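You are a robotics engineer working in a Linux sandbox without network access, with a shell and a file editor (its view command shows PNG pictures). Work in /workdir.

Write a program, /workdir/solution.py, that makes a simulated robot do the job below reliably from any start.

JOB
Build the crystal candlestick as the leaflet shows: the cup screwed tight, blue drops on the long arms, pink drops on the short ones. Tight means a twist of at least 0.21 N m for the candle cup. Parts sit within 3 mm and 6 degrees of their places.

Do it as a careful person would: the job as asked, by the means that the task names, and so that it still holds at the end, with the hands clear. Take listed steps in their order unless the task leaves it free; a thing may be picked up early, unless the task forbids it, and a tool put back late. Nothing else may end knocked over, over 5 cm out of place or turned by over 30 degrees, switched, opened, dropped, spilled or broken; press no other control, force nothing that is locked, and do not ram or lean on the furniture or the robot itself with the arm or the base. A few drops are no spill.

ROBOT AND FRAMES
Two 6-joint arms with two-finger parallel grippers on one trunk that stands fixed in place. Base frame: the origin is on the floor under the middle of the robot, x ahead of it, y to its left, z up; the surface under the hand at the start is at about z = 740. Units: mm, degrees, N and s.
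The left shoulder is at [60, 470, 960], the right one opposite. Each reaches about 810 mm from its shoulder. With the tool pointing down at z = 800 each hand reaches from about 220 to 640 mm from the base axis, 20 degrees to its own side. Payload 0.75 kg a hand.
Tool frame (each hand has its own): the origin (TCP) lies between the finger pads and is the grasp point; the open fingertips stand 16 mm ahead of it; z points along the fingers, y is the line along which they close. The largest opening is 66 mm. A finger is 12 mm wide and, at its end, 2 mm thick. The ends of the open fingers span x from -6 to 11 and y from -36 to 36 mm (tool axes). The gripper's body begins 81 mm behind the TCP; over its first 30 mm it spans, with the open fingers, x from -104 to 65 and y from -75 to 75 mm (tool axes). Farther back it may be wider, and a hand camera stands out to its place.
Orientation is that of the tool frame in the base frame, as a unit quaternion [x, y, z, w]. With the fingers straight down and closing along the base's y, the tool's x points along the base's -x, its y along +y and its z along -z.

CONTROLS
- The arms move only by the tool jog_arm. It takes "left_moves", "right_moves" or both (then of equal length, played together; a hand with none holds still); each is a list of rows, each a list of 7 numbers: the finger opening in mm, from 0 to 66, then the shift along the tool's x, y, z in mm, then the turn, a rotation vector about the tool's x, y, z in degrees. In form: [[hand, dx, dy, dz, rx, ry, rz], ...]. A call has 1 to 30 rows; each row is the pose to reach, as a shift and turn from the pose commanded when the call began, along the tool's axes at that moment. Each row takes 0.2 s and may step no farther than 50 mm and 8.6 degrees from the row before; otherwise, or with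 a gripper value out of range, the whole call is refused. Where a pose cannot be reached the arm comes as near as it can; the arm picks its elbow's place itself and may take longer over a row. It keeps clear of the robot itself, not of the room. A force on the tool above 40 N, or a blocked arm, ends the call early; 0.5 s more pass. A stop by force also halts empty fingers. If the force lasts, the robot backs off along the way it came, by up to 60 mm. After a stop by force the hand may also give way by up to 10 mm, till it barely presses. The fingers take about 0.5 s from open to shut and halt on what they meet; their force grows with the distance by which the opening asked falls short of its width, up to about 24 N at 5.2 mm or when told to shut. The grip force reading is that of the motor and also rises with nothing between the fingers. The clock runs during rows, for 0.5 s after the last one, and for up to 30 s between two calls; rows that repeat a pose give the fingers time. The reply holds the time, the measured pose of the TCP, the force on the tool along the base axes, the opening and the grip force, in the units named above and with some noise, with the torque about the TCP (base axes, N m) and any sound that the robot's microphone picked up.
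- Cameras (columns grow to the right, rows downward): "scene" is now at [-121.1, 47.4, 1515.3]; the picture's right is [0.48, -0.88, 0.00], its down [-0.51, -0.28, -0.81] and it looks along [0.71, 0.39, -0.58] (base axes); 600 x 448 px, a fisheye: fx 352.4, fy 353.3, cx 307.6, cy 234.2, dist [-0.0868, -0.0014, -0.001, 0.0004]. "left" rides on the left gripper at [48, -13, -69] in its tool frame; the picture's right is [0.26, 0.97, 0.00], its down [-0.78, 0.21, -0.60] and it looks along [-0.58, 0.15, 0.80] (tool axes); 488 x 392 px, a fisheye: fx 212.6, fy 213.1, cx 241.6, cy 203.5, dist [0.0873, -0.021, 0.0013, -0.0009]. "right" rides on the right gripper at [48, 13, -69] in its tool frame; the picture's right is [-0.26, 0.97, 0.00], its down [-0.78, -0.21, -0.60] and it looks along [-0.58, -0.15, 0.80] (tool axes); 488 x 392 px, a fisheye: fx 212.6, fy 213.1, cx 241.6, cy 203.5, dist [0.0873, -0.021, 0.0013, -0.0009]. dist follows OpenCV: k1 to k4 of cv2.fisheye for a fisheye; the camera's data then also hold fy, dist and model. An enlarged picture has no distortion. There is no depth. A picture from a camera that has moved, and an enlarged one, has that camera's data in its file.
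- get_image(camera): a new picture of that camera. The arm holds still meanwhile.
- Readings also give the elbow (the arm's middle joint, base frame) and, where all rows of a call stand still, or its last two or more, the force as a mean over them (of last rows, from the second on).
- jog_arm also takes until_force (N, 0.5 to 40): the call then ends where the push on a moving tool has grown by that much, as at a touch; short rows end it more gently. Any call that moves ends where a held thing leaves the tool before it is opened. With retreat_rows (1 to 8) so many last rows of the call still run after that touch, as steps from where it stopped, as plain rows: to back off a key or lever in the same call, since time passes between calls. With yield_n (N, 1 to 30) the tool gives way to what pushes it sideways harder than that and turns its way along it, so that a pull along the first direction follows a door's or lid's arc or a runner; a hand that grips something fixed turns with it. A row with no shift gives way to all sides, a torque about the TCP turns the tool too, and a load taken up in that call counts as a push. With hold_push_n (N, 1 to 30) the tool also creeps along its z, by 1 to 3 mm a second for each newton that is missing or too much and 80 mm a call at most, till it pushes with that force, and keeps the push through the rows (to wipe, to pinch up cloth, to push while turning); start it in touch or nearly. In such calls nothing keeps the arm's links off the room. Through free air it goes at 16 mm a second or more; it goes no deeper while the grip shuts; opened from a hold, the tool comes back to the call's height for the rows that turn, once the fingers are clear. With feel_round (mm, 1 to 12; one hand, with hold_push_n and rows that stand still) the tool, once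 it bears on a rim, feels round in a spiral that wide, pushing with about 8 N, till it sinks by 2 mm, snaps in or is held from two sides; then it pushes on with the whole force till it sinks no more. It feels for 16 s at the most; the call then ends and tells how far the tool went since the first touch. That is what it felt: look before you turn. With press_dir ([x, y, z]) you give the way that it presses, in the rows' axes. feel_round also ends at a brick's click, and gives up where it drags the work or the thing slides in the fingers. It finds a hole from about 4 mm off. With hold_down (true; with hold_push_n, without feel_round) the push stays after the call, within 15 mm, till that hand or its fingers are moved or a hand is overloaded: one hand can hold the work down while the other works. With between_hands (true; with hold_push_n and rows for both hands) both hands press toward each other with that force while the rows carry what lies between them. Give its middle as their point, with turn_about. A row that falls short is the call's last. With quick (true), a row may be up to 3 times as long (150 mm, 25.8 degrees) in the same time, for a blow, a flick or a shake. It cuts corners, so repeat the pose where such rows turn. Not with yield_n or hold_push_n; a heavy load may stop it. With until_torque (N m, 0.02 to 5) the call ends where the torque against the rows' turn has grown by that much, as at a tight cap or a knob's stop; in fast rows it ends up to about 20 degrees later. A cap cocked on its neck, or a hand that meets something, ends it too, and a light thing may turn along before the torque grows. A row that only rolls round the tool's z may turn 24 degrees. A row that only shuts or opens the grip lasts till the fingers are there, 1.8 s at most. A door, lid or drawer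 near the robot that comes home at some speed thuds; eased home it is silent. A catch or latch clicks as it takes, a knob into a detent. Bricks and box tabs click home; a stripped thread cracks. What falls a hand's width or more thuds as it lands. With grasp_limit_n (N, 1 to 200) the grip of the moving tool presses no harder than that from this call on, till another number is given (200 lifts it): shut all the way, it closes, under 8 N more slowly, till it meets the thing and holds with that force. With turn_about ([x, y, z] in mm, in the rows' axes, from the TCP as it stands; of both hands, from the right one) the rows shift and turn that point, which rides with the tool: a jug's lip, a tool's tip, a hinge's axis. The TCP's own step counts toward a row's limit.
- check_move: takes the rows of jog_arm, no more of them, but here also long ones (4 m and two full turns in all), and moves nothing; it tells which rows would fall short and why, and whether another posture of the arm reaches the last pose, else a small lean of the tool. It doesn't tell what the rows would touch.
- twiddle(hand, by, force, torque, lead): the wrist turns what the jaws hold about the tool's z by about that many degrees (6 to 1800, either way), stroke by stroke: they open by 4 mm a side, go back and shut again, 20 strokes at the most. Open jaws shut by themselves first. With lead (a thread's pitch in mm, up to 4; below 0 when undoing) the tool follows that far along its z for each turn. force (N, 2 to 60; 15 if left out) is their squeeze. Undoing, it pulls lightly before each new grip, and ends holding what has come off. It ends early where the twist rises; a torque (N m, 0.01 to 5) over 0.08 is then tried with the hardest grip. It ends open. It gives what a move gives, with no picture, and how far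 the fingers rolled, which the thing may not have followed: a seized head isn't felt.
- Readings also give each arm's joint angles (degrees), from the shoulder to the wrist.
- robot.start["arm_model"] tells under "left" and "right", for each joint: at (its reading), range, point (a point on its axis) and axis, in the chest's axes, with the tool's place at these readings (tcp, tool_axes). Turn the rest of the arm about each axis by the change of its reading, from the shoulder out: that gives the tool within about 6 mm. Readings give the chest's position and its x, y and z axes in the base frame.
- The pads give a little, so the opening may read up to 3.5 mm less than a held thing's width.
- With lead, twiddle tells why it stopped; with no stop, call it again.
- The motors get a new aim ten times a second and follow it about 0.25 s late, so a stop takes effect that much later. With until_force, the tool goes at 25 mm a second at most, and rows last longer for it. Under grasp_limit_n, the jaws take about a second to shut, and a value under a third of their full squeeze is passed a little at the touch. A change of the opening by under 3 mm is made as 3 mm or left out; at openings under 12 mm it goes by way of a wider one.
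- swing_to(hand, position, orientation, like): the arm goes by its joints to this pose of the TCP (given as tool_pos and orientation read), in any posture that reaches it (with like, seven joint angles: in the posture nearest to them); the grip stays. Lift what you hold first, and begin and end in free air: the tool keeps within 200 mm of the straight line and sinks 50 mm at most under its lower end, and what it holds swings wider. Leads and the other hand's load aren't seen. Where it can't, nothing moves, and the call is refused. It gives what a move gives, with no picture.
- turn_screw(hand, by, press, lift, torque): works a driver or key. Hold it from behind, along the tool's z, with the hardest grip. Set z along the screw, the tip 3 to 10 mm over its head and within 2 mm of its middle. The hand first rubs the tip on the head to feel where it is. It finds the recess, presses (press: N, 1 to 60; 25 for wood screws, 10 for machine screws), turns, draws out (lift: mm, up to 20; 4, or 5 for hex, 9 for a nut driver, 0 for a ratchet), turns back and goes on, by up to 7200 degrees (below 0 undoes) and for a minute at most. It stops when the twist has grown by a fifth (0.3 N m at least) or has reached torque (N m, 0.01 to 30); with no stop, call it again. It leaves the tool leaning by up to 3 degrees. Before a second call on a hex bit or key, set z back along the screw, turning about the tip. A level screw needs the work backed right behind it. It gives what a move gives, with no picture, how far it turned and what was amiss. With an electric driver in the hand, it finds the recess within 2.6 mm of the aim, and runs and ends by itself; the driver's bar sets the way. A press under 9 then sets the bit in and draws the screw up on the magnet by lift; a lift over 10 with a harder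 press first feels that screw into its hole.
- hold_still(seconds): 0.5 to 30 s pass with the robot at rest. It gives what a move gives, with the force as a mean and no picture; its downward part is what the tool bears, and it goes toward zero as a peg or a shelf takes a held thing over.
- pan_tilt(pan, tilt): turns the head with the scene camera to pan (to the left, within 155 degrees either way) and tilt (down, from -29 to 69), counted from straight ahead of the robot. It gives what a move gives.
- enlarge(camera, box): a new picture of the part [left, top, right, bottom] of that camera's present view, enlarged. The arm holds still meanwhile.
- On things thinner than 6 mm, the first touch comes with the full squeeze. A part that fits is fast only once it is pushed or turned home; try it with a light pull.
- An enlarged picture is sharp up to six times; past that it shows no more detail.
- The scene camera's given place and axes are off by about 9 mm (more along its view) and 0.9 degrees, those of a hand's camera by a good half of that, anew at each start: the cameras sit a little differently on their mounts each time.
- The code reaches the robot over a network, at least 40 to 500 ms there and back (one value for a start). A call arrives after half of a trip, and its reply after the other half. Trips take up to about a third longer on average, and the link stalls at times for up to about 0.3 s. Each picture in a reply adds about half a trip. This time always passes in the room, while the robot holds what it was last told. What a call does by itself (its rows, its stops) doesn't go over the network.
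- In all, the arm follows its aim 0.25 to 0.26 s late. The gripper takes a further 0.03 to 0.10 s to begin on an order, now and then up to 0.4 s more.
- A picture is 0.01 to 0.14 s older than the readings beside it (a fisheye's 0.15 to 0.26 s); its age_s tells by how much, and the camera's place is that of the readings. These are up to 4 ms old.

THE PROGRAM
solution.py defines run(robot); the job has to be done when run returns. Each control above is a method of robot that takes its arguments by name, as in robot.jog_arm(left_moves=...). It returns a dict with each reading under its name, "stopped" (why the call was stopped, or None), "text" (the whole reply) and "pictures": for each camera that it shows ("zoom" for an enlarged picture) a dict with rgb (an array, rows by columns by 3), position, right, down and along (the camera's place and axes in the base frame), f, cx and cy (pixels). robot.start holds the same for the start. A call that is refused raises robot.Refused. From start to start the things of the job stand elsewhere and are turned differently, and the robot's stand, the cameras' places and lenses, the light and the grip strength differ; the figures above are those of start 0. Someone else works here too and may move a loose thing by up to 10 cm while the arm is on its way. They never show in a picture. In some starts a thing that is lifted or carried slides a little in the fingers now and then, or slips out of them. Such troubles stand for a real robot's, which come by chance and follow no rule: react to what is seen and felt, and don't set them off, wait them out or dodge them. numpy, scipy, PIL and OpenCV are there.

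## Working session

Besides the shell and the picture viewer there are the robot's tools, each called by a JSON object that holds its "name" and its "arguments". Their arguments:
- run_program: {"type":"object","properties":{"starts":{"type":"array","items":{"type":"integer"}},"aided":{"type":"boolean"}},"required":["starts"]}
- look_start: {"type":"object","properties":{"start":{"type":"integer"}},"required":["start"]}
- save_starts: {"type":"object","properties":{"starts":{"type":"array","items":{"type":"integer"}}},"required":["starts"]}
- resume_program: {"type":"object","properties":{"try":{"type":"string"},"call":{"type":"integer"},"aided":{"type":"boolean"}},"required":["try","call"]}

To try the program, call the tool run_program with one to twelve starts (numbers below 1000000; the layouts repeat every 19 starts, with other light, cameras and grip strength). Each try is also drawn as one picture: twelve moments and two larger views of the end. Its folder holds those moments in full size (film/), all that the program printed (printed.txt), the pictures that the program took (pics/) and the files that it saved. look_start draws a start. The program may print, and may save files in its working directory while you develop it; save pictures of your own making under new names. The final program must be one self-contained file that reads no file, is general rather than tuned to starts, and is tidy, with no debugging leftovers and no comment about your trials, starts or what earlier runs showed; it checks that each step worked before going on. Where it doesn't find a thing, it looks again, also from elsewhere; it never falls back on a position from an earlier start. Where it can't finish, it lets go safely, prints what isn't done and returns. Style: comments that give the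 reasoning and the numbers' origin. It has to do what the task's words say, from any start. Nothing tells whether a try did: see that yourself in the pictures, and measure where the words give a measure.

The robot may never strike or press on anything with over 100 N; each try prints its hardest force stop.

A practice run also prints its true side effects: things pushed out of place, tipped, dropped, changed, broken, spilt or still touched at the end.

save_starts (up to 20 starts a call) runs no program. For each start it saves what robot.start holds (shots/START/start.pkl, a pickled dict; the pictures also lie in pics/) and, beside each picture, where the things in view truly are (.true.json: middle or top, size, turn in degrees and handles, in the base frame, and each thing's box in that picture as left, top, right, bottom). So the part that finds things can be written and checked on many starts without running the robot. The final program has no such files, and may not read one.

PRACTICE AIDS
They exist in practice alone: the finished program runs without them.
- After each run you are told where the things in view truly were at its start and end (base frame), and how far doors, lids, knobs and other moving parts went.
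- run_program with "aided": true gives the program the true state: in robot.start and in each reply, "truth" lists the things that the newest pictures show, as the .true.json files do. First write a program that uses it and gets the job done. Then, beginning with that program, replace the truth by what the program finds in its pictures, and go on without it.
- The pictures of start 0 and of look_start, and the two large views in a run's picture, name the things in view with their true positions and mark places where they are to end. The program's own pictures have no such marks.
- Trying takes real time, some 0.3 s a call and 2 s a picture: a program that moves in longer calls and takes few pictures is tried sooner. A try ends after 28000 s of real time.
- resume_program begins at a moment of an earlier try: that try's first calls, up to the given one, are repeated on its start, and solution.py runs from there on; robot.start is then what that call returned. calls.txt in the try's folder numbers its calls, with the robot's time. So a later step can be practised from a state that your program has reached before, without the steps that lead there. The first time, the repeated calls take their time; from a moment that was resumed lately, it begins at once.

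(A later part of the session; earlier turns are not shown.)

```bash
cd /workdir && cat src/g_plan.py
```

```text
# ---------------------------------------------------------------- choosing grips and places

# The least that a plan leaves: mm round the fingers, mm round the rest of the arm, and degrees of
# the elbow's range. Once under way, the barest will do.
CLEARANCE, CRAMPED, BAREST = (3, 8, 7), (1, 5, 3), (0, 2, 0)
EASY_ROOM = np.array([10, 10, 32, 40, 20, 40])     # degrees left to each joint for an easy pose
TILTS = np.array([0, 10, 20, 30, 40, 50, -12, -25]) * DEG


def opening_for(kind, cramped=False):
    """Open by 10 mm a side, and less where neighbours stand near."""
    if cramped:
        return SIDE_GRIPS[kind][2] + 9
    return min(OPEN, GRIPS[kind][2] + (14 if kind in DROP_HEIGHT else 20))


def grip_pose(kind, yaw, tilt, grips=GRIPS):
    """The tool's pose in the part's frame."""
    height, ahead, _ = grips[kind]
    axes = tool_axes(yaw, tilt)
    return frame(height * Z - ahead * axes[:, 2], axes)


def side_grip(thing, tilt, roll=0.0):
    """The like for a part on its side, drawn back till the fingertips are 3 mm over the table;
    None if they then no longer reach 2 mm past its axis."""
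    kind, under = thing.kind, underside(thing)
    grip = grip_pose(kind, under + roll + np.pi * (tilt < 0), tilt, SIDE_GRIPS)
    tips = np.vstack([carry(pose, piece.corners)
                      for piece, pose in finger_solids(grip, opening_for(kind, cramped=True))[::2]])
    down = level(under)
    back = max(0.0, (tips @ down).max() + 3.1 - ON_SIDE[kind]) / (grip[:3, 2] @ down)
    if ((tips - back * grip[:3, 2]) @ level(under + roll)).max() < 2:
        return None
    return backed(grip, back)


def width_at(kind, grip):
    """How wide the part is where this grip takes it."""
    height = carry(grip, GRIPS[kind][1] * Z)[2]
    return min(GRIPS[kind], SIDE_GRIPS[kind], key=lambda hold: abs(hold[0] - height))[2]


def underside(thing):
    """The heading, in its own frame, of the side that a part lies on, or would be laid on."""
    return heading(thing.own[2] * (1 if thing.hand else -1))


def strain(hand, tool, elbow_room):
    """A cost of this pose for the arm: nearly stretched, wrist near its limits; else infinite."""
    q = joints_for(hand.name, tool)
    room = np.minimum(q - JOINT_LOW, JOINT_HIGH - q) / DEG
    if room.min() < 0 or room[2] < elbow_room:
        return np.inf
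    tight = np.maximum(0, 1 - room / EASY_ROOM)
    return tight ** 2 @ [3, 3, 5, 3, 3, 3] + abs(q[5]) / 3


def pose_cost(hand, tools, points, opening, least=CLEARANCE):
    """The worst strain and crowding over these tool poses; infinite if one is barred."""
    cost = max(strain(hand, tool, least[2]) for tool in tools)
    if np.isinf(cost):
        return cost
    gaps = np.min([hand.room(tool, points, opening) for tool in tools], axis=0)
    if (gaps < least[:2]).any():
        return np.inf
    return cost + 3 * (np.maximum(0, 1 - gaps / [12, 25]) ** 2).sum()


def backed(tool, distance):
    """The tool drawn back along its fingers."""
    return shifted(tool, -distance * tool[:3, 2])


def grips_for(thing, cramped):
    """Yields each grip worth trying, after a cost for the tool's lean."""
    if thing.lies:
        # Taken aslant by about 45 degrees, it can be stood up with the opposite slant.
        rolls = np.array([0, -10, 10, -20, 20, -30, 30] if cramped else [0]) * DEG
        for tilt, sign, roll in itertools.product(np.arange(40, 135, 5) * DEG, (1, -1), rolls):
            grip = side_grip(thing, sign * tilt, roll)
            if grip is not None:
                yield abs(np.cos(tilt)) + 3 * abs(roll), grip
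        return
    step = 180 if thing.kind in DROP_HEIGHT else 5 if cramped else 15
    tilts = np.arange(-25, 56, 5) * DEG if cramped else TILTS
    for tilt, yaw in itertools.product(tilts, np.arange(0, 360, step) * DEG):
        yield abs(tilt) + (tilt < 0) / 2, grip_pose(thing.kind, yaw, tilt)


def ways_to_take(hands, thing, cramped=False):
    """Yields (cost, hand, grip) of each way in which the thing can be taken and lifted.

    For a cramped place it tries more turns and tilts and opens less. There, and for a part that
    lies flat on the table, it makes do with less room.
    """
    points = hands[0].world.obstacles([thing])
    least = (CLEARANCE, CRAMPED, BAREST)[int(cramped) + int(thing.lies)]
    for (lean, grip), hand in itertools.product(grips_for(thing, cramped), hands):
        tool = thing.pose @ grip
        cost = pose_cost(hand, [tool, backed(tool, 50), shifted(tool, 30 * Z)], points,
                         opening_for(thing.kind, cramped), least)
        if np.isfinite(cost):
            yield cost + lean, hand, grip


def ease_of_taking(hands, thing):
    """The cost of the best grip, capped; the search ends at the first that is good enough."""
    least = 20.0
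    for way in ways_to_take(hands, thing):
        least = min(least, way[0])
        if least < 2.5:
            return 2.5
    return least


def best_setting(hand, kind, grip, poses, rise, skip=(), least=CLEARANCE):
    """Of these poses for a part held by this grip, the easiest to come down on: (cost, pose)."""
    points = hand.world.obstacles(skip)
    costs = [pose_cost(hand, [pose @ grip, shifted(pose @ grip, rise * Z)], points,
                       opening_for(kind), least) for pose in poses]
    return min(costs), poses[int(np.argmin(costs))]


def best_way(hands, thing, goals, rise, cramped=False):
    """The hand and grip that best serve to take the thing and to set it into a goal, if any."""
    best, least, onward = None, np.inf, {}
    for cost, hand, grip in sorted(ways_to_take(hands, thing, cramped), key=lambda way: way[0]):
        if not goals:
            return hand, grip
        if cost >= least:
            break
        # Goals are turned in even steps, and grips that differ by such a step fare alike.
        rest = round(heading(grip[:, 1]) / DEG) % (360 // len(goals))
        key = hand, round(grip[2, 0], 3), round(grip[2, 2], 3), rest
        if key not in onward:
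            onward[key] = best_setting(hand, thing.kind, grip, goals, rise, [thing])[0]
        if cost + onward[key] < least:
            best, least = (hand, grip), cost + onward[key]
    return best


def viewpoints(hand, point, distance):
    """Easy tool poses that point at this point from that far, well clear of everything."""
    points, outward = hand.world.obstacles(), heading(point - SHOULDER[hand.name])
    tools = [backed(frame(point, tool_axes(outward + yaw * DEG, tilt * DEG)), distance)
             for tilt in (20, 0, 40) for yaw in (0, -30, 30, -60, 60)]
    return [tool for tool in tools if pose_cost(hand, [tool], points, OPEN, (35, 40, 7)) < 4]


def varied(hand, tools, count):
    """Yields so many of these tool poses, each as unlike the earlier ones in posture as can be."""
    joints = np.array([joints_for(hand.name, tool) * [2, 2, 2, 1, 1, 0.7] for tool in tools])
    apart = np.full(len(tools), 10.0)
    for _ in range(min(count, len(tools))):
        pick = int(apart.argmax())
        apart = np.minimum(apart, np.linalg.norm(joints - joints[pick], axis=1))
        yield tools[pick]


def turned(place, step=15, first=0.0):
    """Upright poses at this place, one for every so many degrees."""
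    return [upright(place, first + angle * DEG) for angle in range(0, 360, step)]


def laid_out(hands, thing, place):
    """The few poses on its side at this place from which the thing is best taken aslant."""
    kind, points = thing.kind, hands[0].world.obstacles([thing])
    poses = [on_side(kind, place, yaw * DEG, underside(thing)) for yaw in range(0, 360, 20)]
    tools = [pose @ side_grip(thing, 50 * DEG) for pose in poses]
    costs = [min(pose_cost(hand, [tool, backed(tool, 50)], points, opening_for(kind), CRAMPED)
                 for hand in hands) for tool in tools]
    return [pose for pose, cost in zip(poses, costs) if cost < min(costs) + 1.5]


def distance_to_stretch(points, first, second):
    """Level distances between points and the stretches from first to second; these broadcast."""
    run, off = (second - first)[..., :2], (points - first)[..., :2]
    share = np.clip((off * run).sum(-1) / ((run * run).sum(-1) + 1e-9), 0, 1)
    return np.linalg.norm(off - share[..., None] * run, axis=-1)


def level_distance(points, place):
    return np.linalg.norm((points - place)[..., :2], axis=-1)


def inland(table):
    """How far each cell of GRID lies within the open table."""
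    cells = cv2.distanceTransform(np.pad(table, 1).astype(np.uint8), cv2.DIST_L2, 3)
    return CELL * cells[1:-1, 1:-1]


# How far from the stem a loose part has to stand, so that the hand's body (75 to 104 mm round the
# TCP) can fetch it past what is built by then: the bare stem, or the crown with its 84 mm arms.
ELBOW_ROOM = {'round bead': 115, 'long bead': 115, 'crown': 170, 'cup': 170, 'candle': 160}


def building_site(world, table):
    """Where to build, and the loose parts that have to be set aside first.

    The left hand has to get over the stem with its fingers straight down, to screw the cup on,
    which it can up to 535 mm from its shoulder; the right hand, leaning, has to bring the drops.
    """
    foot = world.all('foot')[0]
    places = np.vstack([foot.place, GRID[(inland(table) > 80) & (GRID[..., 0] > 300)]])
    left, right = (level_distance(places, SHOULDER[side]) for side in SIDES)
    cost = (np.maximum(0, left - 480) / 35) ** 2 + (np.maximum(0, right - 590) / 45) ** 2
    cost += 100 * ((left > 535) | (right > 700) | (left < 330))
    cost[1:] += 1.5 + level_distance(places[1:], foot.place) / 200      # for moving the foot
    in_way = {}
    for thing in world.things:
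        away = level_distance(places, thing.place)
        if isinstance(thing, Holder):
            # A holder has to stay, so the foot has to pass it and to stand well clear of it.
            row = carry(thing.pose, np.linspace(-73 * X, 73 * X, 6))
            passing = distance_to_stretch(row[:, None], foot.place, places).min(0)
            now = distance_to_stretch(foot.place, row[0], row[-1])
            cost += 100 * (passing < min(105, now - 2))
            cost += (np.maximum(0, 195 - distance_to_stretch(places, row[0], row[-1])) / 15) ** 2
        elif thing.kind in ELBOW_ROOM and not thing.built_in:
            passing = distance_to_stretch(thing.place, foot.place, places)
            now = level_distance(thing.place, foot.place)
            in_way[thing] = ((away < ELBOW_ROOM[thing.kind])
                             | (passing < min(RADIUS['foot'] + RADIUS[thing.kind] + 10, now - 1)))
            cost += 4 * in_way[thing]
    best = cost.argmin()
    DBG.say('site', places[best], 'cost', cost[best], 'left', left[best], 'right', right[best], [t.kind for t in in_way if in_way[t][best]])  #D
    return places[best], [thing for thing in in_way if in_way[thing][best]]


def spare_places(world, table, thing, site):
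    """Places to set the thing aside, the best first: clear of the building site, of the foot's way
    there and of all else."""
    radius, foot = RADIUS[thing.kind], world.all('foot')[0]
    places = GRID[::3, ::3][inland(table)[::3, ::3] > radius + 25]
    places = places[level_distance(places, site) > ELBOW_ROOM.get(thing.kind, 170) + 12]
    places = places[distance_to_stretch(places, foot.place, site) > RADIUS['foot'] + radius + 20]
    others = world.obstacles([thing])[::3]
    room = np.array([level_distance(others, place).min() for place in places]) - radius
    reach = np.minimum(*(level_distance(places, shoulder) for shoulder in SHOULDER.values()))
    cost = ((np.maximum(0, 60 - room) / 12) ** 2 + (np.maximum(0, reach - 520) / 50) ** 2
            + level_distance(places, thing.place) / 300 + 100 * (room < 20))
    # Of the best few places, prefer those where it doesn't bar the way to its neighbours.
    hands, tried, stood = list(world.arms.values()), [], (thing.base, thing.parent)
    while len(tried) < 8 and cost.min(initial=100) < 100:
        place, own = places[cost.argmin()], cost.min()
        cost[level_distance(places, place) < 45] = 100
        near = [other for other in world.things if other.kind in GRIPS and other is not thing
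                and not other.built_in and level_distance(other.place, place) < 220]
        thing.base, thing.parent = NOWHERE, None
        own -= sum(ease_of_taking(hands, other) for other in near)
        thing.base = upright(place)
        tried.append((own + sum(ease_of_taking(hands, other) for other in near + [thing]), place))
    thing.base, thing.parent = stood
    return [place for _, place in sorted(tried, key=lambda pair: pair[0])]
```

```bash
cd /workdir && cat src/h_bench.py
```

```text
# ---------------------------------------------------------------- taking and setting down

# Doubt (mm, degrees) about a part that was left alone for a while, and about one just let go.
LEFT_ALONE, LET_GO = spread([3, 3, 0], [0, 0, 2]), STANDING + spread([2, 2, 0], [0, 0, 3])
# Doubt about a part in the fingers, in the tool's axes: the pads fix y, but not x and z.
IN_FINGERS, SLID = spread([1, 0.4, 1], [1, 2, 1]), spread([4, 0.5, 4], [2, 8, 2])
ASKEW = spread([8, 8, 1], [8, 8, 10])       # and about a drop that was brushed in its hole
FOOT_MASS = 0.5                             # kg
SEARCH_SPOTS = block((290, 520), (0, 230, -230), [TABLE])


class Bench:
    """Both hands and the head camera at the table: finds parts, takes them and sets them down."""

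    def __init__(self, robot):
        self.robot, self.world, self.table, self.site = robot, World(), None, None
        self.head = HeadCamera(self.world.errors, robot.start['pictures']['scene'])
        self.hands = [Hand(robot, self.world, side) for side in SIDES]
        self.world.arms = dict(zip(SIDES, self.hands))

    def part(self, kind):
        return self.world.all(kind)[0]

    def loose(self):
        """All that should be on the table by itself; an empty holder is of no more concern."""
        return [thing for thing in self.world.things if not thing.parent and thing.marks()[0]]

    def overview(self):
        for hand in self.hands:
            hand.park()
        return Survey(self.world, panorama(self.robot, self.head))

    def find_all(self):
        """Finds all parts from the head, then learns the arms' errors by looking at them."""
        self.robot.pan_tilt(pan=0, tilt=45)
        self.head.given = camera_pose(self.robot.get_image(camera='scene')['pictures']['scene'])
        for hand in self.hands:
            hand.swing(hand.joints_to(hand.parking()))
            hand.parked = True
        survey = self.overview()
        for thing in self.loose():
            survey.find(thing)
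        survey.map_table()
        for thing in self.loose():
            if not survey.in_front(thing, thing.place):
                thing.put(NOWHERE, STANDING)
        for hand in self.hands:
            self.calibrate(hand)
        for thing in self.loose():
            if thing.missing:
                self.search(thing, survey)
        # By now it is better known where the head camera is.
        self.table = survey.map_table()

    def calibrate(self, hand):
        """Looks at the parts from very different postures, which brings out the arm's errors."""
        known = [thing for thing in self.loose() if not thing.missing]
        own = self.part('crown' if hand.name == 'left' else 'blue holder')
        spots = [thing.place for thing in (own, self.part('foot')) if thing in known]
        views = ([tool for spot in spots for tool in viewpoints(hand, spot + 40 * Z, 190)]
                 or viewpoints(hand, SEARCH_SPOTS[0], 260))
        finger_fits = 0
        for tool in varied(hand, views, 5):
            self.reach(hand, tool)
            if finger_fits < 2:
                finger_fits += hand.look_at_fingers()
            seen = [thing for thing in known if hand.sees(thing.place + 20 * Z)]
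            seen.sort(key=lambda thing: np.linalg.norm(thing.place - hand.eye[:3, 3])
                      - 2 * RADIUS[thing.kind])
            for thing in seen[:3]:
                hand.look(thing)
        if not finger_fits:
            raise Setback(f'the {hand.name} camera does not make out its fingers')
        DBG.say('zeros', self.world.errors.x[hand.zeros] / DEG, 'camera', self.world.errors.x[hand.camera] / spread(1, 1))  #D

    def look_again(self):
        """Finds anew whatever the head camera no longer sees where it was."""
        survey = self.overview()
        gone = []
        for thing in self.loose():
            thing.loosen(LEFT_ALONE)
            if thing.missing or not self.world.fit(survey.picture, thing):
                gone.append(thing)
        # From the head a round bead on its side looks much like one that stands.
        for thing in [thing for thing in gone if not survey.find(thing) or thing.kind in ON_SIDE]:
            self.search(thing, survey)

    def search(self, thing, survey):
        """With the hands' cameras: where it was, where the head sees its colour, then all over."""
        DBG.step('search', thing.kind)  #D
        spots = [thing.place] * (not thing.missing) + list(survey.sightings(thing, 2))
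        for spot in spots + list(SEARCH_SPOTS):
            hand = self.nearer_hand(spot)
            for tool in viewpoints(hand, spot, 220)[:4:3]:
                self.reach(hand, tool)
                if (not thing.missing and hand.sees(thing.place)
                        and hand.look(thing, least=0.85 if thing.kind in ON_SIDE else 0.5)):
                    return
                if (Survey(self.world, hand.picture(spot[None], 170)).find(thing, fallen=True)
                        and (thing.kind not in ON_SIDE or self.examine(thing))):
                    return
        thing.put(NOWHERE, STANDING)

    def examine(self, thing):
        """Tells from close by whether the thing stands or how it lies."""
        middle = carry(thing.pose, MARKS[thing.kind][1] * Z)
        hand = self.nearer_hand(middle)
        for number, tool in enumerate(varied(hand, viewpoints(hand, middle, 110), 2)):
            self.reach(hand, tool)
            if number:
                hand.look(thing)
            elif not Survey(self.world, hand.picture(middle[None], 70)).find(thing, fallen=True):
                return False
            if not thing.lies:
                return True
        thing.put(thing.pose, LET_GO + spread([0, 0, 0.5], 0))
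        return True

    def nearer_hand(self, place):
        return min(self.hands, key=lambda hand: level_distance(place, SHOULDER[hand.name]))

    def reach(self, hand, tool):
        """Only one hand is ever over the table."""
        for other in self.hands:
            if other is not hand:
                other.park()
        hand.travel(tool)

    def sight(self, hand, thing):
        """Makes sure that the thing is still about where it is thought to be."""
        if hand.look(thing):
            return
        thing.root.loosen(2 * LEFT_ALONE)
        if hand.look(thing):
            return
        if isinstance(thing.parent, Holder):
            # A drop that has been brushed may stand turned and askew in its hole.
            picture = hand.picture_of(thing, margin=20)
            poses = turned(thing.base[:3, 3], 20)[:9]
            _, own = self.world.best_fit(picture, thing, poses, ASKEW)
            if own is not None:
                thing.put(own, 2 * IN_HOLE, thing.parent)
                if self.world.fit(picture, thing):
                    return
        raise Setback(f'the {thing.name} is not where it was')

    def confirm(self, hand, thing):
        """Makes sure that a part just let go has stayed, if need be by looks from elsewhere."""
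        if hand.sees(thing.place) and hand.look(thing):
            return
        thing.loosen(spread(2, 3))
        for tool in viewpoints(hand, carry(thing.pose, HULLS[thing.kind].centre), 150)[::3]:
            self.reach(hand, tool)
            if hand.look(thing):
                return
        thing.put(NOWHERE, STANDING)
        raise Setback(f'the {thing.name} has not stayed where it was put')

    def take(self, hand, thing, grip, cramped=False):
        """Closes in on the thing with a look at each stage, and grips it."""
        DBG.step('take', thing.kind, hand.name, 'tilt', lean_of(frame(axes=-grip[:3, :3])) / DEG)  #D
        hand.grip = opening_for(thing.kind, cramped)
        self.reach(hand, backed(thing.pose @ grip, 100 if thing.kind == 'foot' else 75))
        thing.loosen(LEFT_ALONE)
        for distance in (30, 0):
            self.sight(hand, thing)
            if min(hand.room(thing.pose @ grip, self.world.obstacles([thing]), hand.grip)) < 0:
                raise Setback(f'the {thing.name} has to be taken in another way')
            hand.move(backed(thing.pose @ grip, distance))
        hand.look(thing)
        hand.settle(thing.pose @ grip, 0.7 if thing.lies else 1.5)
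        hand.fingers(0)
        DBG.say('   width', hand.opening)  #D
        hand.width, hand.seat = width_at(thing.kind, grip), (thing.base, thing.parent)
        if not hand.grips(hand.width):
            raise Setback(f'the fingers shut to {hand.opening:.0f} mm on the {thing.name}')
        # The pads have pushed it to their middle and set its axis parallel to them.
        own = inverse(hand.tool) @ thing.pose
        own[:3, :3] = turn(own[1, 2] * np.cross(Y, own[:3, 2])) @ own[:3, :3]
        own[1, 3] -= carry(own, thing.pivot)[1]
        thing.put(own, IN_FINGERS, hand)
        hand.held, hand.payload = thing, FOOT_MASS * (thing.kind == 'foot')

    def check_hold(self, hand):
        """Looks how the part sits in the fingers now; it may have slid or swung on the pads."""
        thing = hand.held
        thing.loosen(IN_FINGERS / 2)
        if hand.look(thing, least=0.6):
            return
        picture, before = hand.picture_of(thing, margin=25), thing.own
        pads, down = frame(GRIPS[thing.kind][1] * Z), -hand.tool[2, :3] * [1, 0, 1]
        poses = [nudged(pads, np.r_[slide * down, swing * DEG * Y]) @ inverse(pads) @ before
                 for swing in range(-45, 46, 15) for slide in (0, 10)]
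        # A bead's outline changes little as it swings, so a wide swing needs a clearly better fit.
        _, own = self.world.best_fit(picture, thing, poses, SLID, handicap=lambda own: (
            np.linalg.norm(between(before, own)[3:]) / 3))
        if own is None:
            raise Setback(f'the {thing.name} is not seen in the fingers')
        thing.put(own, SLID / 2, hand)
        self.world.fit(picture, thing)

    def choose_goal(self, hand, goals, rise):
        """The easiest of these poses for the part as it sits in the fingers now."""
        thing = hand.held
        cost, goal = best_setting(hand, thing.kind, inverse(thing.own), goals, rise, least=BAREST)
        if np.isinf(cost):
            raise Setback(f'the {thing.name} has to be taken anew')
        return goal

    def let_go(self, hand, pose, doubt, parent=None):
        """Opens the fingers; the part is then expected in this pose."""
        thing, hand.held, hand.payload = hand.held, None, 0.0
        thing.put(pose, doubt, parent)
        hand.fingers(opening_for(thing.kind))

    def fetch(self, thing, goals, rise):
        """Takes the thing so that it can be set into one of the goals; None if no grip serves."""
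        if thing.missing:
            raise Setback(f'the {thing.name} is nowhere to be seen')
        for cramped in (False, True):
            way = best_way(self.hands, thing, goals, rise, cramped)
            if way:
                hand, grip = way
                self.take(hand, thing, grip, cramped)
                hand.move(shifted(hand.tool, (15 if thing.kind == 'foot' else 30) * Z), learn=False)
                return hand
        return None

    def set_down(self, hand, goals, holder=None):
        """Onto the table or into a holder. The heavy foot is kept just over the table."""
        thing = hand.held
        DBG.step('set down', thing.kind)  #D
        goal = self.choose_goal(hand, goals, 30)

        def tool(height):
            return shifted(goal, height * Z) @ inverse(thing.own)

        if thing.kind == 'foot':
            hand.move(tool(15), learn=False)
        else:
            self.reach(hand, tool(35))
        self.check_hold(hand)
        self.choose_goal(hand, [goal], 15)
        if holder:
            hand.settle(tool(25))
        hand.move(tool(5), 0.3, learn=False)
        hand.payload = 0.0
        hand.move(tool(-2), 0.15, learn=False)
        if holder:
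            self.let_go(hand, inverse(holder.pose) @ goal, 2 * IN_HOLE, holder)
        else:
            self.let_go(hand, shifted(goal, (thing.place - goal[:3, 3]) * [1, 1, 0]), LET_GO)
        hand.move(backed(hand.tool, 100 if thing.kind == 'foot' else 60))
        self.confirm(hand, thing)

    def resting_places(self, thing):
        """Yields (goals, holder): free holes for a drop, else free places on the table. What can't
        be stood up as it lies or is held is laid down so that it can be."""
        places = spare_places(self.world, self.table, thing, self.site)
        if thing.kind in DROP_HEIGHT:
            holder = self.part(thing.kind + ' holder')
            for hole in HOLES * (not holder.missing):
                place = carry(holder.pose, hole[:3, 3])
                if all(level_distance(drop.place, place) > 20 for drop in holder.marks()[1]):
                    yield turned(place, 180, holder.yaw), holder
        else:
            for place in places:
                yield turned(place), None
        if thing.kind in ON_SIDE and (thing.hand or thing.lies and self.fetch(thing, [], 0)):
            for goals in filter(None, (laid_out(self.hands, thing, place) for place in places)):
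                yield goals, None

    def set_aside(self, thing):
        """Takes the thing, unless it is held, to the best resting place that a grip allows."""
        for goals, holder in self.resting_places(thing):
            hand = thing.hand or self.fetch(thing, goals, 35)
            if hand and np.isfinite(best_setting(hand, thing.kind, inverse(thing.own), goals, 35,
                                                 least=CRAMPED)[0]):
                return self.set_down(hand, goals, holder)
        raise Setback(f'there is no place to set the {thing.name} aside')

    def withdraw(self, hand):
        """Out of whatever it was at: straight up with a part, straight back without."""
        thing, foot = hand.held, self.part('foot')
        hand.fingers(hand.grip)
        if hand.held is foot:
            self.set_down(hand, [on_table(foot.pose)])
        elif hand.held:
            outward = carry(thing.pose, thing.pivot) - foot.place
            away = np.hypot(*outward[:2])
            if away < ARM_LENGTH.get(thing.kind, 0) + 5 and abs(outward[2] - CROWN_SEAT) < 15:
                # Its ring may be on a hook: over the end post and off it.
                hand.move(shifted(hand.tool, (CROWN_SEAT + 4 - outward[2]) * Z), 0.12, learn=False)
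                hand.move(shifted(hand.tool, 30 * level(heading(outward))), 0.12, learn=False)
            rise = max(30, (away < 30) * (TABLE + STEM_TOP + 40 - thing.place[2]))
            hand.move(shifted(hand.tool, rise * Z), 0.3, learn=False)
        elif not hand.parked:
            hand.fingers(min(OPEN, max(hand.grip, hand.opening + 14)))
            if min(hand.room(hand.tool, self.world.obstacles())) < 30:
                hand.move(backed(hand.tool, 50), 0.3, learn=False)

    def recover(self, anyhow=False):
        """After a setback: hands clear, all parts found again, and nothing held.

        As the last resort a part is put down anyhow, on whatever lies beneath it.
        """
        for hand in self.hands:
            if anyhow and hand.held:
                hand.feel_down()
                self.let_go(hand, NOWHERE, STANDING)
            self.withdraw(hand)
        while self.world.unconfirmed:
            thing = self.world.unconfirmed.pop()
            with suppress(Setback):
                self.confirm(self.nearer_hand(thing.place), thing)
        self.look_again()
        for hand in self.hands:
            if hand.held:
                self.set_aside(hand.held)
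```

```bash
cd /workdir && cat src/f_hand.py
```

```text
# ---------------------------------------------------------------- moving an arm

# A joint stays behind its aim by a band of friction against its last direction of travel, by a
# share of its load (per N m) and by a rest. These are first guesses; each move refines them.
LAG = np.array([[0.12, 0.74, 0.38, 0.12, 0.16, 0.13],
                [0, -0.115, -0.1, -0.5, -0.4, 0],
                [0, 0, 0, 0, 0, 0]]).T * DEG
LAG_DOUBT = np.array([[0.03, 0.12, 0.08, 0.04, 0.05, 0.04],
                      [0, 0.02, 0.03, 0.2, 0.2, 0],
                      [0.1, 0.1, 0.1, 0.1, 0.1, 0.1]]).T * DEG
LAG_SCATTER = np.array([0.08, 0.12, 0.18, 0.17, 0.2, 0.18]) * DEG
STIFFNESS = np.array([4.0, 4.2, 3.0, 0.7, 0.7, 0.15]) / DEG      # N m per radian
ROLL_FRICTION = 0.05                                              # N m
ROW_SHIFT, ROW_TURN = 28.0, 5.5 * DEG     # a row's limits, less room for the friction bands
JOINT_SWEEP = np.array([600, 600, 500, 200, 200, 120])      # the hand's way in mm per radian
OPEN, FOREARM_RADIUS = 66.0, 45.0


def within_range(q):
    return bool(((q >= JOINT_LOW) & (q <= JOINT_HIGH)).all())


class Hand(ArmModel):
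    """An arm that is steered by its joints' readings and keeps clear of what the world holds."""

    def __init__(self, robot, world, side):
        super().__init__(world.errors, side, robot.start)
        self.robot, self.world, self.held, self.grip = robot, world, None, OPEN
        self.width = 0.0                              # of what it holds
        self.seat = NOWHERE, None                     # where that would land, and on what
        self.reply, self.parked, self.adrift = robot.start, False, True
        self.aim = self.wanted = self.q               # joint angles: as commanded, as meant
        self.way = np.zeros(6)                        # -1 to 1: where in its friction band
        self.lags, self.lags_cov = LAG.copy(), LAG_DOUBT[..., None] ** 2 * np.eye(3)

    def read(self, reply):
        self.reply, self.opening = reply, reply[self.name + '_grip_width']
        self.q = joints_for(self.name, self.pose_in(reply))

    def causes(self, q):
        return np.c_[self.way, gravity_load(*forward(self.name, q), self.payload), np.ones(6)]

    def lag(self, q):
        """How far the aim has to lead for the joints to get to q on their present way."""
        return (self.lags * self.causes(q)).sum(1)

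    def learn(self):
        """A Kalman step for the lag of each joint that has just been driven in free air."""
        causes = self.causes(self.q)
        self.lags_cov[:, 2, 2] += (0.3 * LAG_SCATTER) ** 2
        for k in np.flatnonzero(abs(self.way) == 1):
            push = self.lags_cov[k] @ causes[k]
            gain = push / (causes[k] @ push + LAG_SCATTER[k] ** 2)
            miss = self.aim[k] - self.q[k] - self.lags[k] @ causes[k]
            self.lags[k] += gain * np.clip(miss, -DEG, DEG)
            self.lags_cov[k] -= np.outer(gain, push)

    def send(self, aims, **options):
        """One call of jog_arm through these commanded joint angles."""
        origin = inverse(forward(self.name, self.aim)[0])
        rows = [[float(self.grip), *(between(np.eye(4), origin @ forward(self.name, aim)[0])
                                     / spread(1, 1)).round(3).tolist()] for aim in aims]
        before = self.q  #D
        self.read(self.robot.jog_arm(**{self.name + '_moves': rows}, **options))
        self.aim = aims[-1]
        DBG.move(self, before, len(rows), options)  #D
        if self.reply['stopped']:
            self.lost_aim()
        if self.held and (self.opening < self.width / 2
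                          or 'left the tool' in str(self.reply['stopped'])):
            self.lost_part()
        return self.reply

    def lost_part(self):
        """The foot is never carried high. Any other part may be anywhere now, unless it was right
        over the hole that it came from, or over the stem or hook that it was bound for."""
        thing, self.held, self.payload = self.held, None, 0.0
        seat, bearer = self.seat
        if thing.kind == 'foot':
            thing.put(on_table(thing.pose), spread([3, 3, 0.1], [0.15, 0.15, 5]))
        elif bearer and level_distance(carry(bearer.pose, seat[:3, 3]), thing.place) < 25:
            thing.put(seat, spread(0.7, 3), bearer)
            self.world.unconfirmed.append(thing)
        else:
            thing.put(NOWHERE, STANDING)
        raise Setback(f'the {thing.name} has slipped out')

    def lost_aim(self):
        """After a call that chose its own end, the aim is only known to lie near the readings."""
        self.way[:], self.wanted, self.aim, self.adrift = 0, self.q, self.q, True

    def swing(self, q):
        """In free air: to these readings by the robot's own path, which leaves the aim known."""
        self.way[:] = 0
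        aim = q + self.lag(q)
        pose = forward(self.name, aim)[0]
        self.read(self.robot.swing_to(
            hand=self.name, position=pose[:3, 3].tolist(), like=np.insert(aim / DEG, 2, 0).tolist(),
            orientation=Rotation.from_matrix(pose[:3, :3]).as_quat().tolist()))
        self.aim, self.wanted, self.adrift = aim, self.q, False

    def aims_along(self, corners, pace):
        """An aim for each row along straight lines through these readings, easing in and out."""
        corners = np.vstack([self.wanted, corners])
        # Each call's aim scatters by a millimetre or so; a joint that has nowhere to go is left
        # in the middle of its friction band, where that doesn't stir it.
        self.way[np.ptp(corners, axis=0) < 0.1 * DEG] = 0
        rows = [0.0]
        for first, second in zip(corners, corners[1:]):
            poses = [forward(self.name, q)[0] for q in np.linspace(first, second, 3)]
            steps = np.array([between(*poses[:2]), between(*poses[1:])])
            rows.append(rows[-1] + 1e-6 + 2 / pace * max(
                np.linalg.norm(steps[:, :3], axis=1).max() / ROW_SHIFT,
                np.linalg.norm(steps[:, 3:], axis=1).max() / ROW_TURN))
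        count = int(np.ceil(rows[-1] + 1.2))
        speeds = np.minimum(np.minimum(np.arange(count) + 1.5, np.arange(count, 0, -1) - 0.2), 2)
        aims = []
        for stop in np.cumsum(speeds) / speeds.sum() * rows[-1]:
            q = np.array([np.interp(stop, rows, column) for column in corners.T])
            self.way = np.clip(self.way + (q - self.wanted) / (0.08 * DEG), -1, 1)
            self.wanted = q
            aims.append(q + self.lag(q))
        return aims + aims[-1:] * 2     # time to come to rest, as pictures are a quarter second old

    def follow(self, legs, pace, learn=True):
        """Along each leg's readings at this share of full speed, and checks that it got there."""
        aims = [aim for leg in legs for aim in self.aims_along(leg, pace)]
        self.parked = False
        for part in np.array_split(aims, int(np.ceil(len(aims) / 30))):
            if self.send(part)['stopped']:
                raise Setback(f"the {self.name} arm was stopped: {self.reply['stopped']}")
        miss = between(forward(self.name, self.q)[0], forward(self.name, self.wanted)[0])
        if np.linalg.norm(miss / spread(25, 10)) > 1:     # twice what friction can explain
            self.lost_aim()
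            raise Setback(f'the {self.name} arm has not gone where it was sent')
        if learn and not self.adrift:
            self.learn()

    def readings_for(self, tool):
        """Like joints_to, but never more than 2 degrees into the margins of the joints' ranges."""
        q = np.clip(self.joints_to(tool), JOINT_LOW - 2 * DEG, JOINT_HIGH + 2 * DEG)
        if np.linalg.norm(between(self.tool_at(q), tool) / spread(25, 7)) > 1:
            raise Setback(f'the {self.name} arm does not reach that far')
        return q

    def line_to(self, tool):
        """Joint readings along a straight line to this true pose; None if any is out of range."""
        start = self.tool_at(self.wanted)
        twist = between(start, tool)
        count = 1 + int(max(np.linalg.norm(twist[:3]) / 12, np.linalg.norm(twist[3:]) / (8 * DEG)))
        line = [self.joints_to(nudged(start, twist * (k + 1) / count)) for k in range(count)]
        return line if all(map(within_range, line[1:] or line)) else None

    def move(self, tool, pace=0.5, learn=True):
        """Straight to this true pose. Where it may touch something, the lag tells nothing."""
        self.follow([self.line_to(tool) or [self.readings_for(tool)]], pace, learn)

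    def settle(self, tool, within=1.0, tries=4):
        """Works the tool to this true pose against friction, as near as so many tries get it."""
        goal = self.readings_for(tool)
        for attempt in range(tries + 1):
            # Height matters least, and a turn counts by how far it moves the end of a part.
            miss = between(self.tool, tool)
            off = np.linalg.norm(miss * [1, 1, 0.5, 40, 40, 25])
            if off <= within or (attempt == tries and off < 6):
                DBG.say('      settled', attempt, miss / spread(1, 1))  #D
                return
            _, points, axes = forward(self.name, self.q)
            reach = np.linalg.norm(np.cross(axes, tool[:3, 3] - points), axis=1) + 25
            wrong = abs(goal - self.q) * reach > within / 2
            self.way, self.wanted = np.sign(goal - self.q) * wrong, np.where(wrong, goal, self.q)
            self.send([self.wanted + self.lag(goal)] * 2)
            self.learn()
        self.lost_aim()
        raise Setback(f'the {self.name} arm stays {off:.0f} mm off its goal')

    def press(self, force, rows=3):
        """From rest against something firm: bears straight down on it with this force (N)."""
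        tool, points, axes = forward(self.name, self.q)
        torques = -force * np.cross(axes, tool[:3, 3] - points)[:, 2] / 1000
        self.way, self.wanted = np.clip(torques * 4, -1, 1), self.q
        last = self.q + self.lag(self.q) + torques / STIFFNESS
        return self.send([*np.linspace(self.aim, last, rows + 1)[1:], last])

    def feel_down(self):
        """Straight down till the hand or its load bears on something, or the table is reached."""
        depths = np.linspace(0, self.tool[2, 3] - TABLE, 31)[1:]
        rows = [[self.grip, *(-depth * self.tool[2, :3]).tolist(), 0, 0, 0] for depth in depths]
        self.read(self.robot.jog_arm(**{self.name + '_moves': rows}, until_force=8))
        self.lost_aim()

    def roll(self, angle, step, **options):
        """Turns the last joint alone; clockwise as seen from the wrist if the angle is positive."""
        turns = np.linspace(0, angle, 1 + int(np.ceil(abs(angle) / step)))[1:]
        # A call takes 30 rows, and a rotation vector tells turns of under 180 degrees only.
        calls = int(np.ceil(max(len(turns) / 30, abs(angle) / (170 * DEG))))
        for part in np.array_split(turns, calls):
            steps = (part - part[0] + turns[0])[:, None] * np.eye(6)[5] * MIRROR[self.name]
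            self.wanted = self.wanted + steps[-1]
            if self.send(self.aim + steps, **options)['stopped']:
                break
        return self.reply

    def twist(self):
        """The torque (N m) with which the wrist turns clockwise, beyond its own friction.

        The reading scatters by 0.035 N m, so it is averaged with what the joint's lag tells.
        """
        lag = MIRROR[self.name] * (self.aim - self.q)[5] * STIFFNESS[5]
        read = -np.dot(self.reply[self.name + '_ft_torque'], self.tool[:3, 2])
        DBG.say('      twist lag %.3f read %.2f' % (lag, read), self.reply[self.name + '_contact_force'], self.opening, self.reply[self.name + '_gripper_force'])  #D
        return (2 * lag + read) / 3 - ROLL_FRICTION

    def fingers(self, opening, rows=4):
        """Opens or shuts the fingers while the arm rests where it is."""
        self.grip, self.way[:], self.wanted = opening, 0, self.q
        self.send([self.q + self.lag(self.q)] * rows)

    def grips(self, width):
        """Whether the fingers have shut to this width, less what the pads give."""
        return -5 < self.opening - width < 3

    def room(self, tool, points, opening=None, cargo=None):
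        """The clearance from points, table and platform: of the fingers, and of all the rest."""
        opening = self.opening if opening is None else opening
        elbow, wrist = forward(self.name, joints_for(self.name, tool))[1][2:4]
        along = np.clip((points - elbow) @ (wrist - elbow) / FOREARM ** 2, 0, 1)
        forearm = np.linalg.norm(points - elbow - np.outer(along, wrist - elbow), axis=1)
        near = carry(inverse(tool), points)
        near = near[np.linalg.norm(near + 60 * Z, axis=1) < 240]
        bulk = [(piece, np.eye(4)) for piece in HAND_BODY]
        if cargo:
            bulk.append((HULLS[cargo[0]], cargo[1]))
        gaps = []
        for solids in (finger_solids(np.eye(4), opening), bulk):
            corners = np.vstack([carry(tool @ pose, piece.corners) for piece, pose in solids])
            gaps.append(min([corners[:, 2].min() - TABLE, PLATFORM.distance(corners).min()]
                            + [piece.distance(carry(inverse(pose), near)).min(initial=60)
                               for piece, pose in solids]))
        return gaps[0], min(gaps[1], forearm.min(initial=500) - FOREARM_RADIUS)

    def route(self, goal):
        """Corners in joint space of a free path to these readings: direct, else over the top."""
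        points = self.world.obstacles()
        cargo = (self.held.kind, self.held.own) if self.held else None
        error = self.tool @ inverse(forward(self.name, self.q)[0])

        def gap(q):
            tool = error @ forward(self.name, q)[0]
            return min(self.room(tool, points, self.grip or None, cargo)), tool[:3, 3]

        def free(first, second, margin):
            """The margin has to be kept all along, but toward the ends it narrows to theirs."""
            share, length = 0.0, abs(second - first) @ JOINT_SWEEP + 1
            while share < 1:
                room, place = gap(first + share * (second - first))
                needed = min(margin, *(min(0.8 * least, least) - 1 + np.linalg.norm(place - end) / 5
                                       for least, end in ends))
                if room < needed:
                    return False
                share += (room - needed + max(needed / 2, 4)) / length
            return True

        def raised(q, shift):
            pose = shifted(forward(self.name, q)[0], shift)
            return np.clip(joints_for(self.name, pose), JOINT_LOW, JOINT_HIGH)

        start = self.wanted
        ends = gap(start), gap(goal)
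        for margin in (30, 15):
            if free(start, goal, margin):
                return [goal]
            for attempt in range(40):
                shifts = ((attempt % 5 + 1) * 35 * Z
                          + (attempt > 4) * self.world.random.normal(0, 35, (2, 3)))
                up, over = raised(start, shifts[0]), raised(goal, shifts[1])
                for path in ([over, goal], [up, goal], [up, over, goal]):
                    legs = list(zip([start] + path, path))
                    if all(free(*leg, margin) for leg in legs[::-1]):
                        return path
        raise Setback(f'no free way for the {self.name} arm')

    def travel(self, tool):
        """To this true pose by a free path."""
        if self.adrift:
            self.swing(self.q)
        # The arm trails its aim and would cut the corners, so it comes to rest at each.
        self.follow([[corner] for corner in self.route(self.readings_for(tool))],
                    0.7 if self.held else 1.0)

    def park(self):
        """Out to its own side, where it neither hides the table nor hinders the other arm."""
        if not self.parked:
            self.travel(self.parking())
            self.parked = True

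    def parking(self):
        return frame([330, -500 * MIRROR[self.name], 1050], tool_axes(0, 0))

    def picture(self, points, margin=0.0, widest=150):
        if self.white is None:
            plain = self.robot.get_image(camera=self.name)['pictures'][self.name]
            self.white = table_colour(plain['rgb'])
        self.age()
        return Picture(self, enlarge(self.robot, self, points, margin, widest), self.white)

    def sees(self, point):
        """Whether the point lies within 45 degrees of the camera's axis and near enough to tell."""
        ahead = carry(inverse(self.eye), point)
        return np.hypot(ahead[0], ahead[1]) < ahead[2] and np.linalg.norm(ahead) < 450

    def look(self, thing, part=None, least=0.5):
        """Takes a picture of the thing, or of some points of it, and fits it."""
        return self.world.fit(self.picture_of(thing, part), thing, least)

    def picture_of(self, thing, part=None, margin=5.0):
        """The picture leaves the more margin, the less sure the thing's place is."""
        points = (np.vstack([carry(pose, piece.corners) for piece, pose in thing.marks()[0]])
                  if part is None else carry(thing.pose, part))
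        rates = np.linalg.solve(lever(points.mean(0)), thing.rates() - self.eye_rates())[:3]
        doubt = np.sqrt(np.trace(rates @ self.errors.cov @ rates.T) / 2)
        return self.picture(points, margin + 2.5 * doubt)

    def look_at_fingers(self):
        """With the empty fingers half shut, so that both tips fit into one sharp picture."""
        self.fingers(24.0)
        picture = self.picture(carry(self.tool, block((-10, 10), (-22, 22), (-12, 16))), 12)
        self.grip = OPEN
        return self.fit_fingers(picture)

    def fit_fingers(self, picture):
        """From a wrong distance one finger alone may fit, so several are tried; all rests on this
        fit, so it only counts if three quarters of the outline are found."""
        errors, along = self.errors, self.camera.start + 2
        x, cov = errors.x, errors.cov
        trials = [(0.75, x, cov)]
        for sigmas in range(-3, 4):
            errors.x, errors.cov = x.copy(), cov
            errors.x[along] += sigmas * np.sqrt(cov[along, along])
            merit = self.world.fit(picture, Fingertips(self)) - 0.02 * abs(sigmas)
            trials.append((merit, errors.x, errors.cov))
        _, errors.x, errors.cov = max(trials, key=lambda trial: trial[0])
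        return errors.x is not x
```

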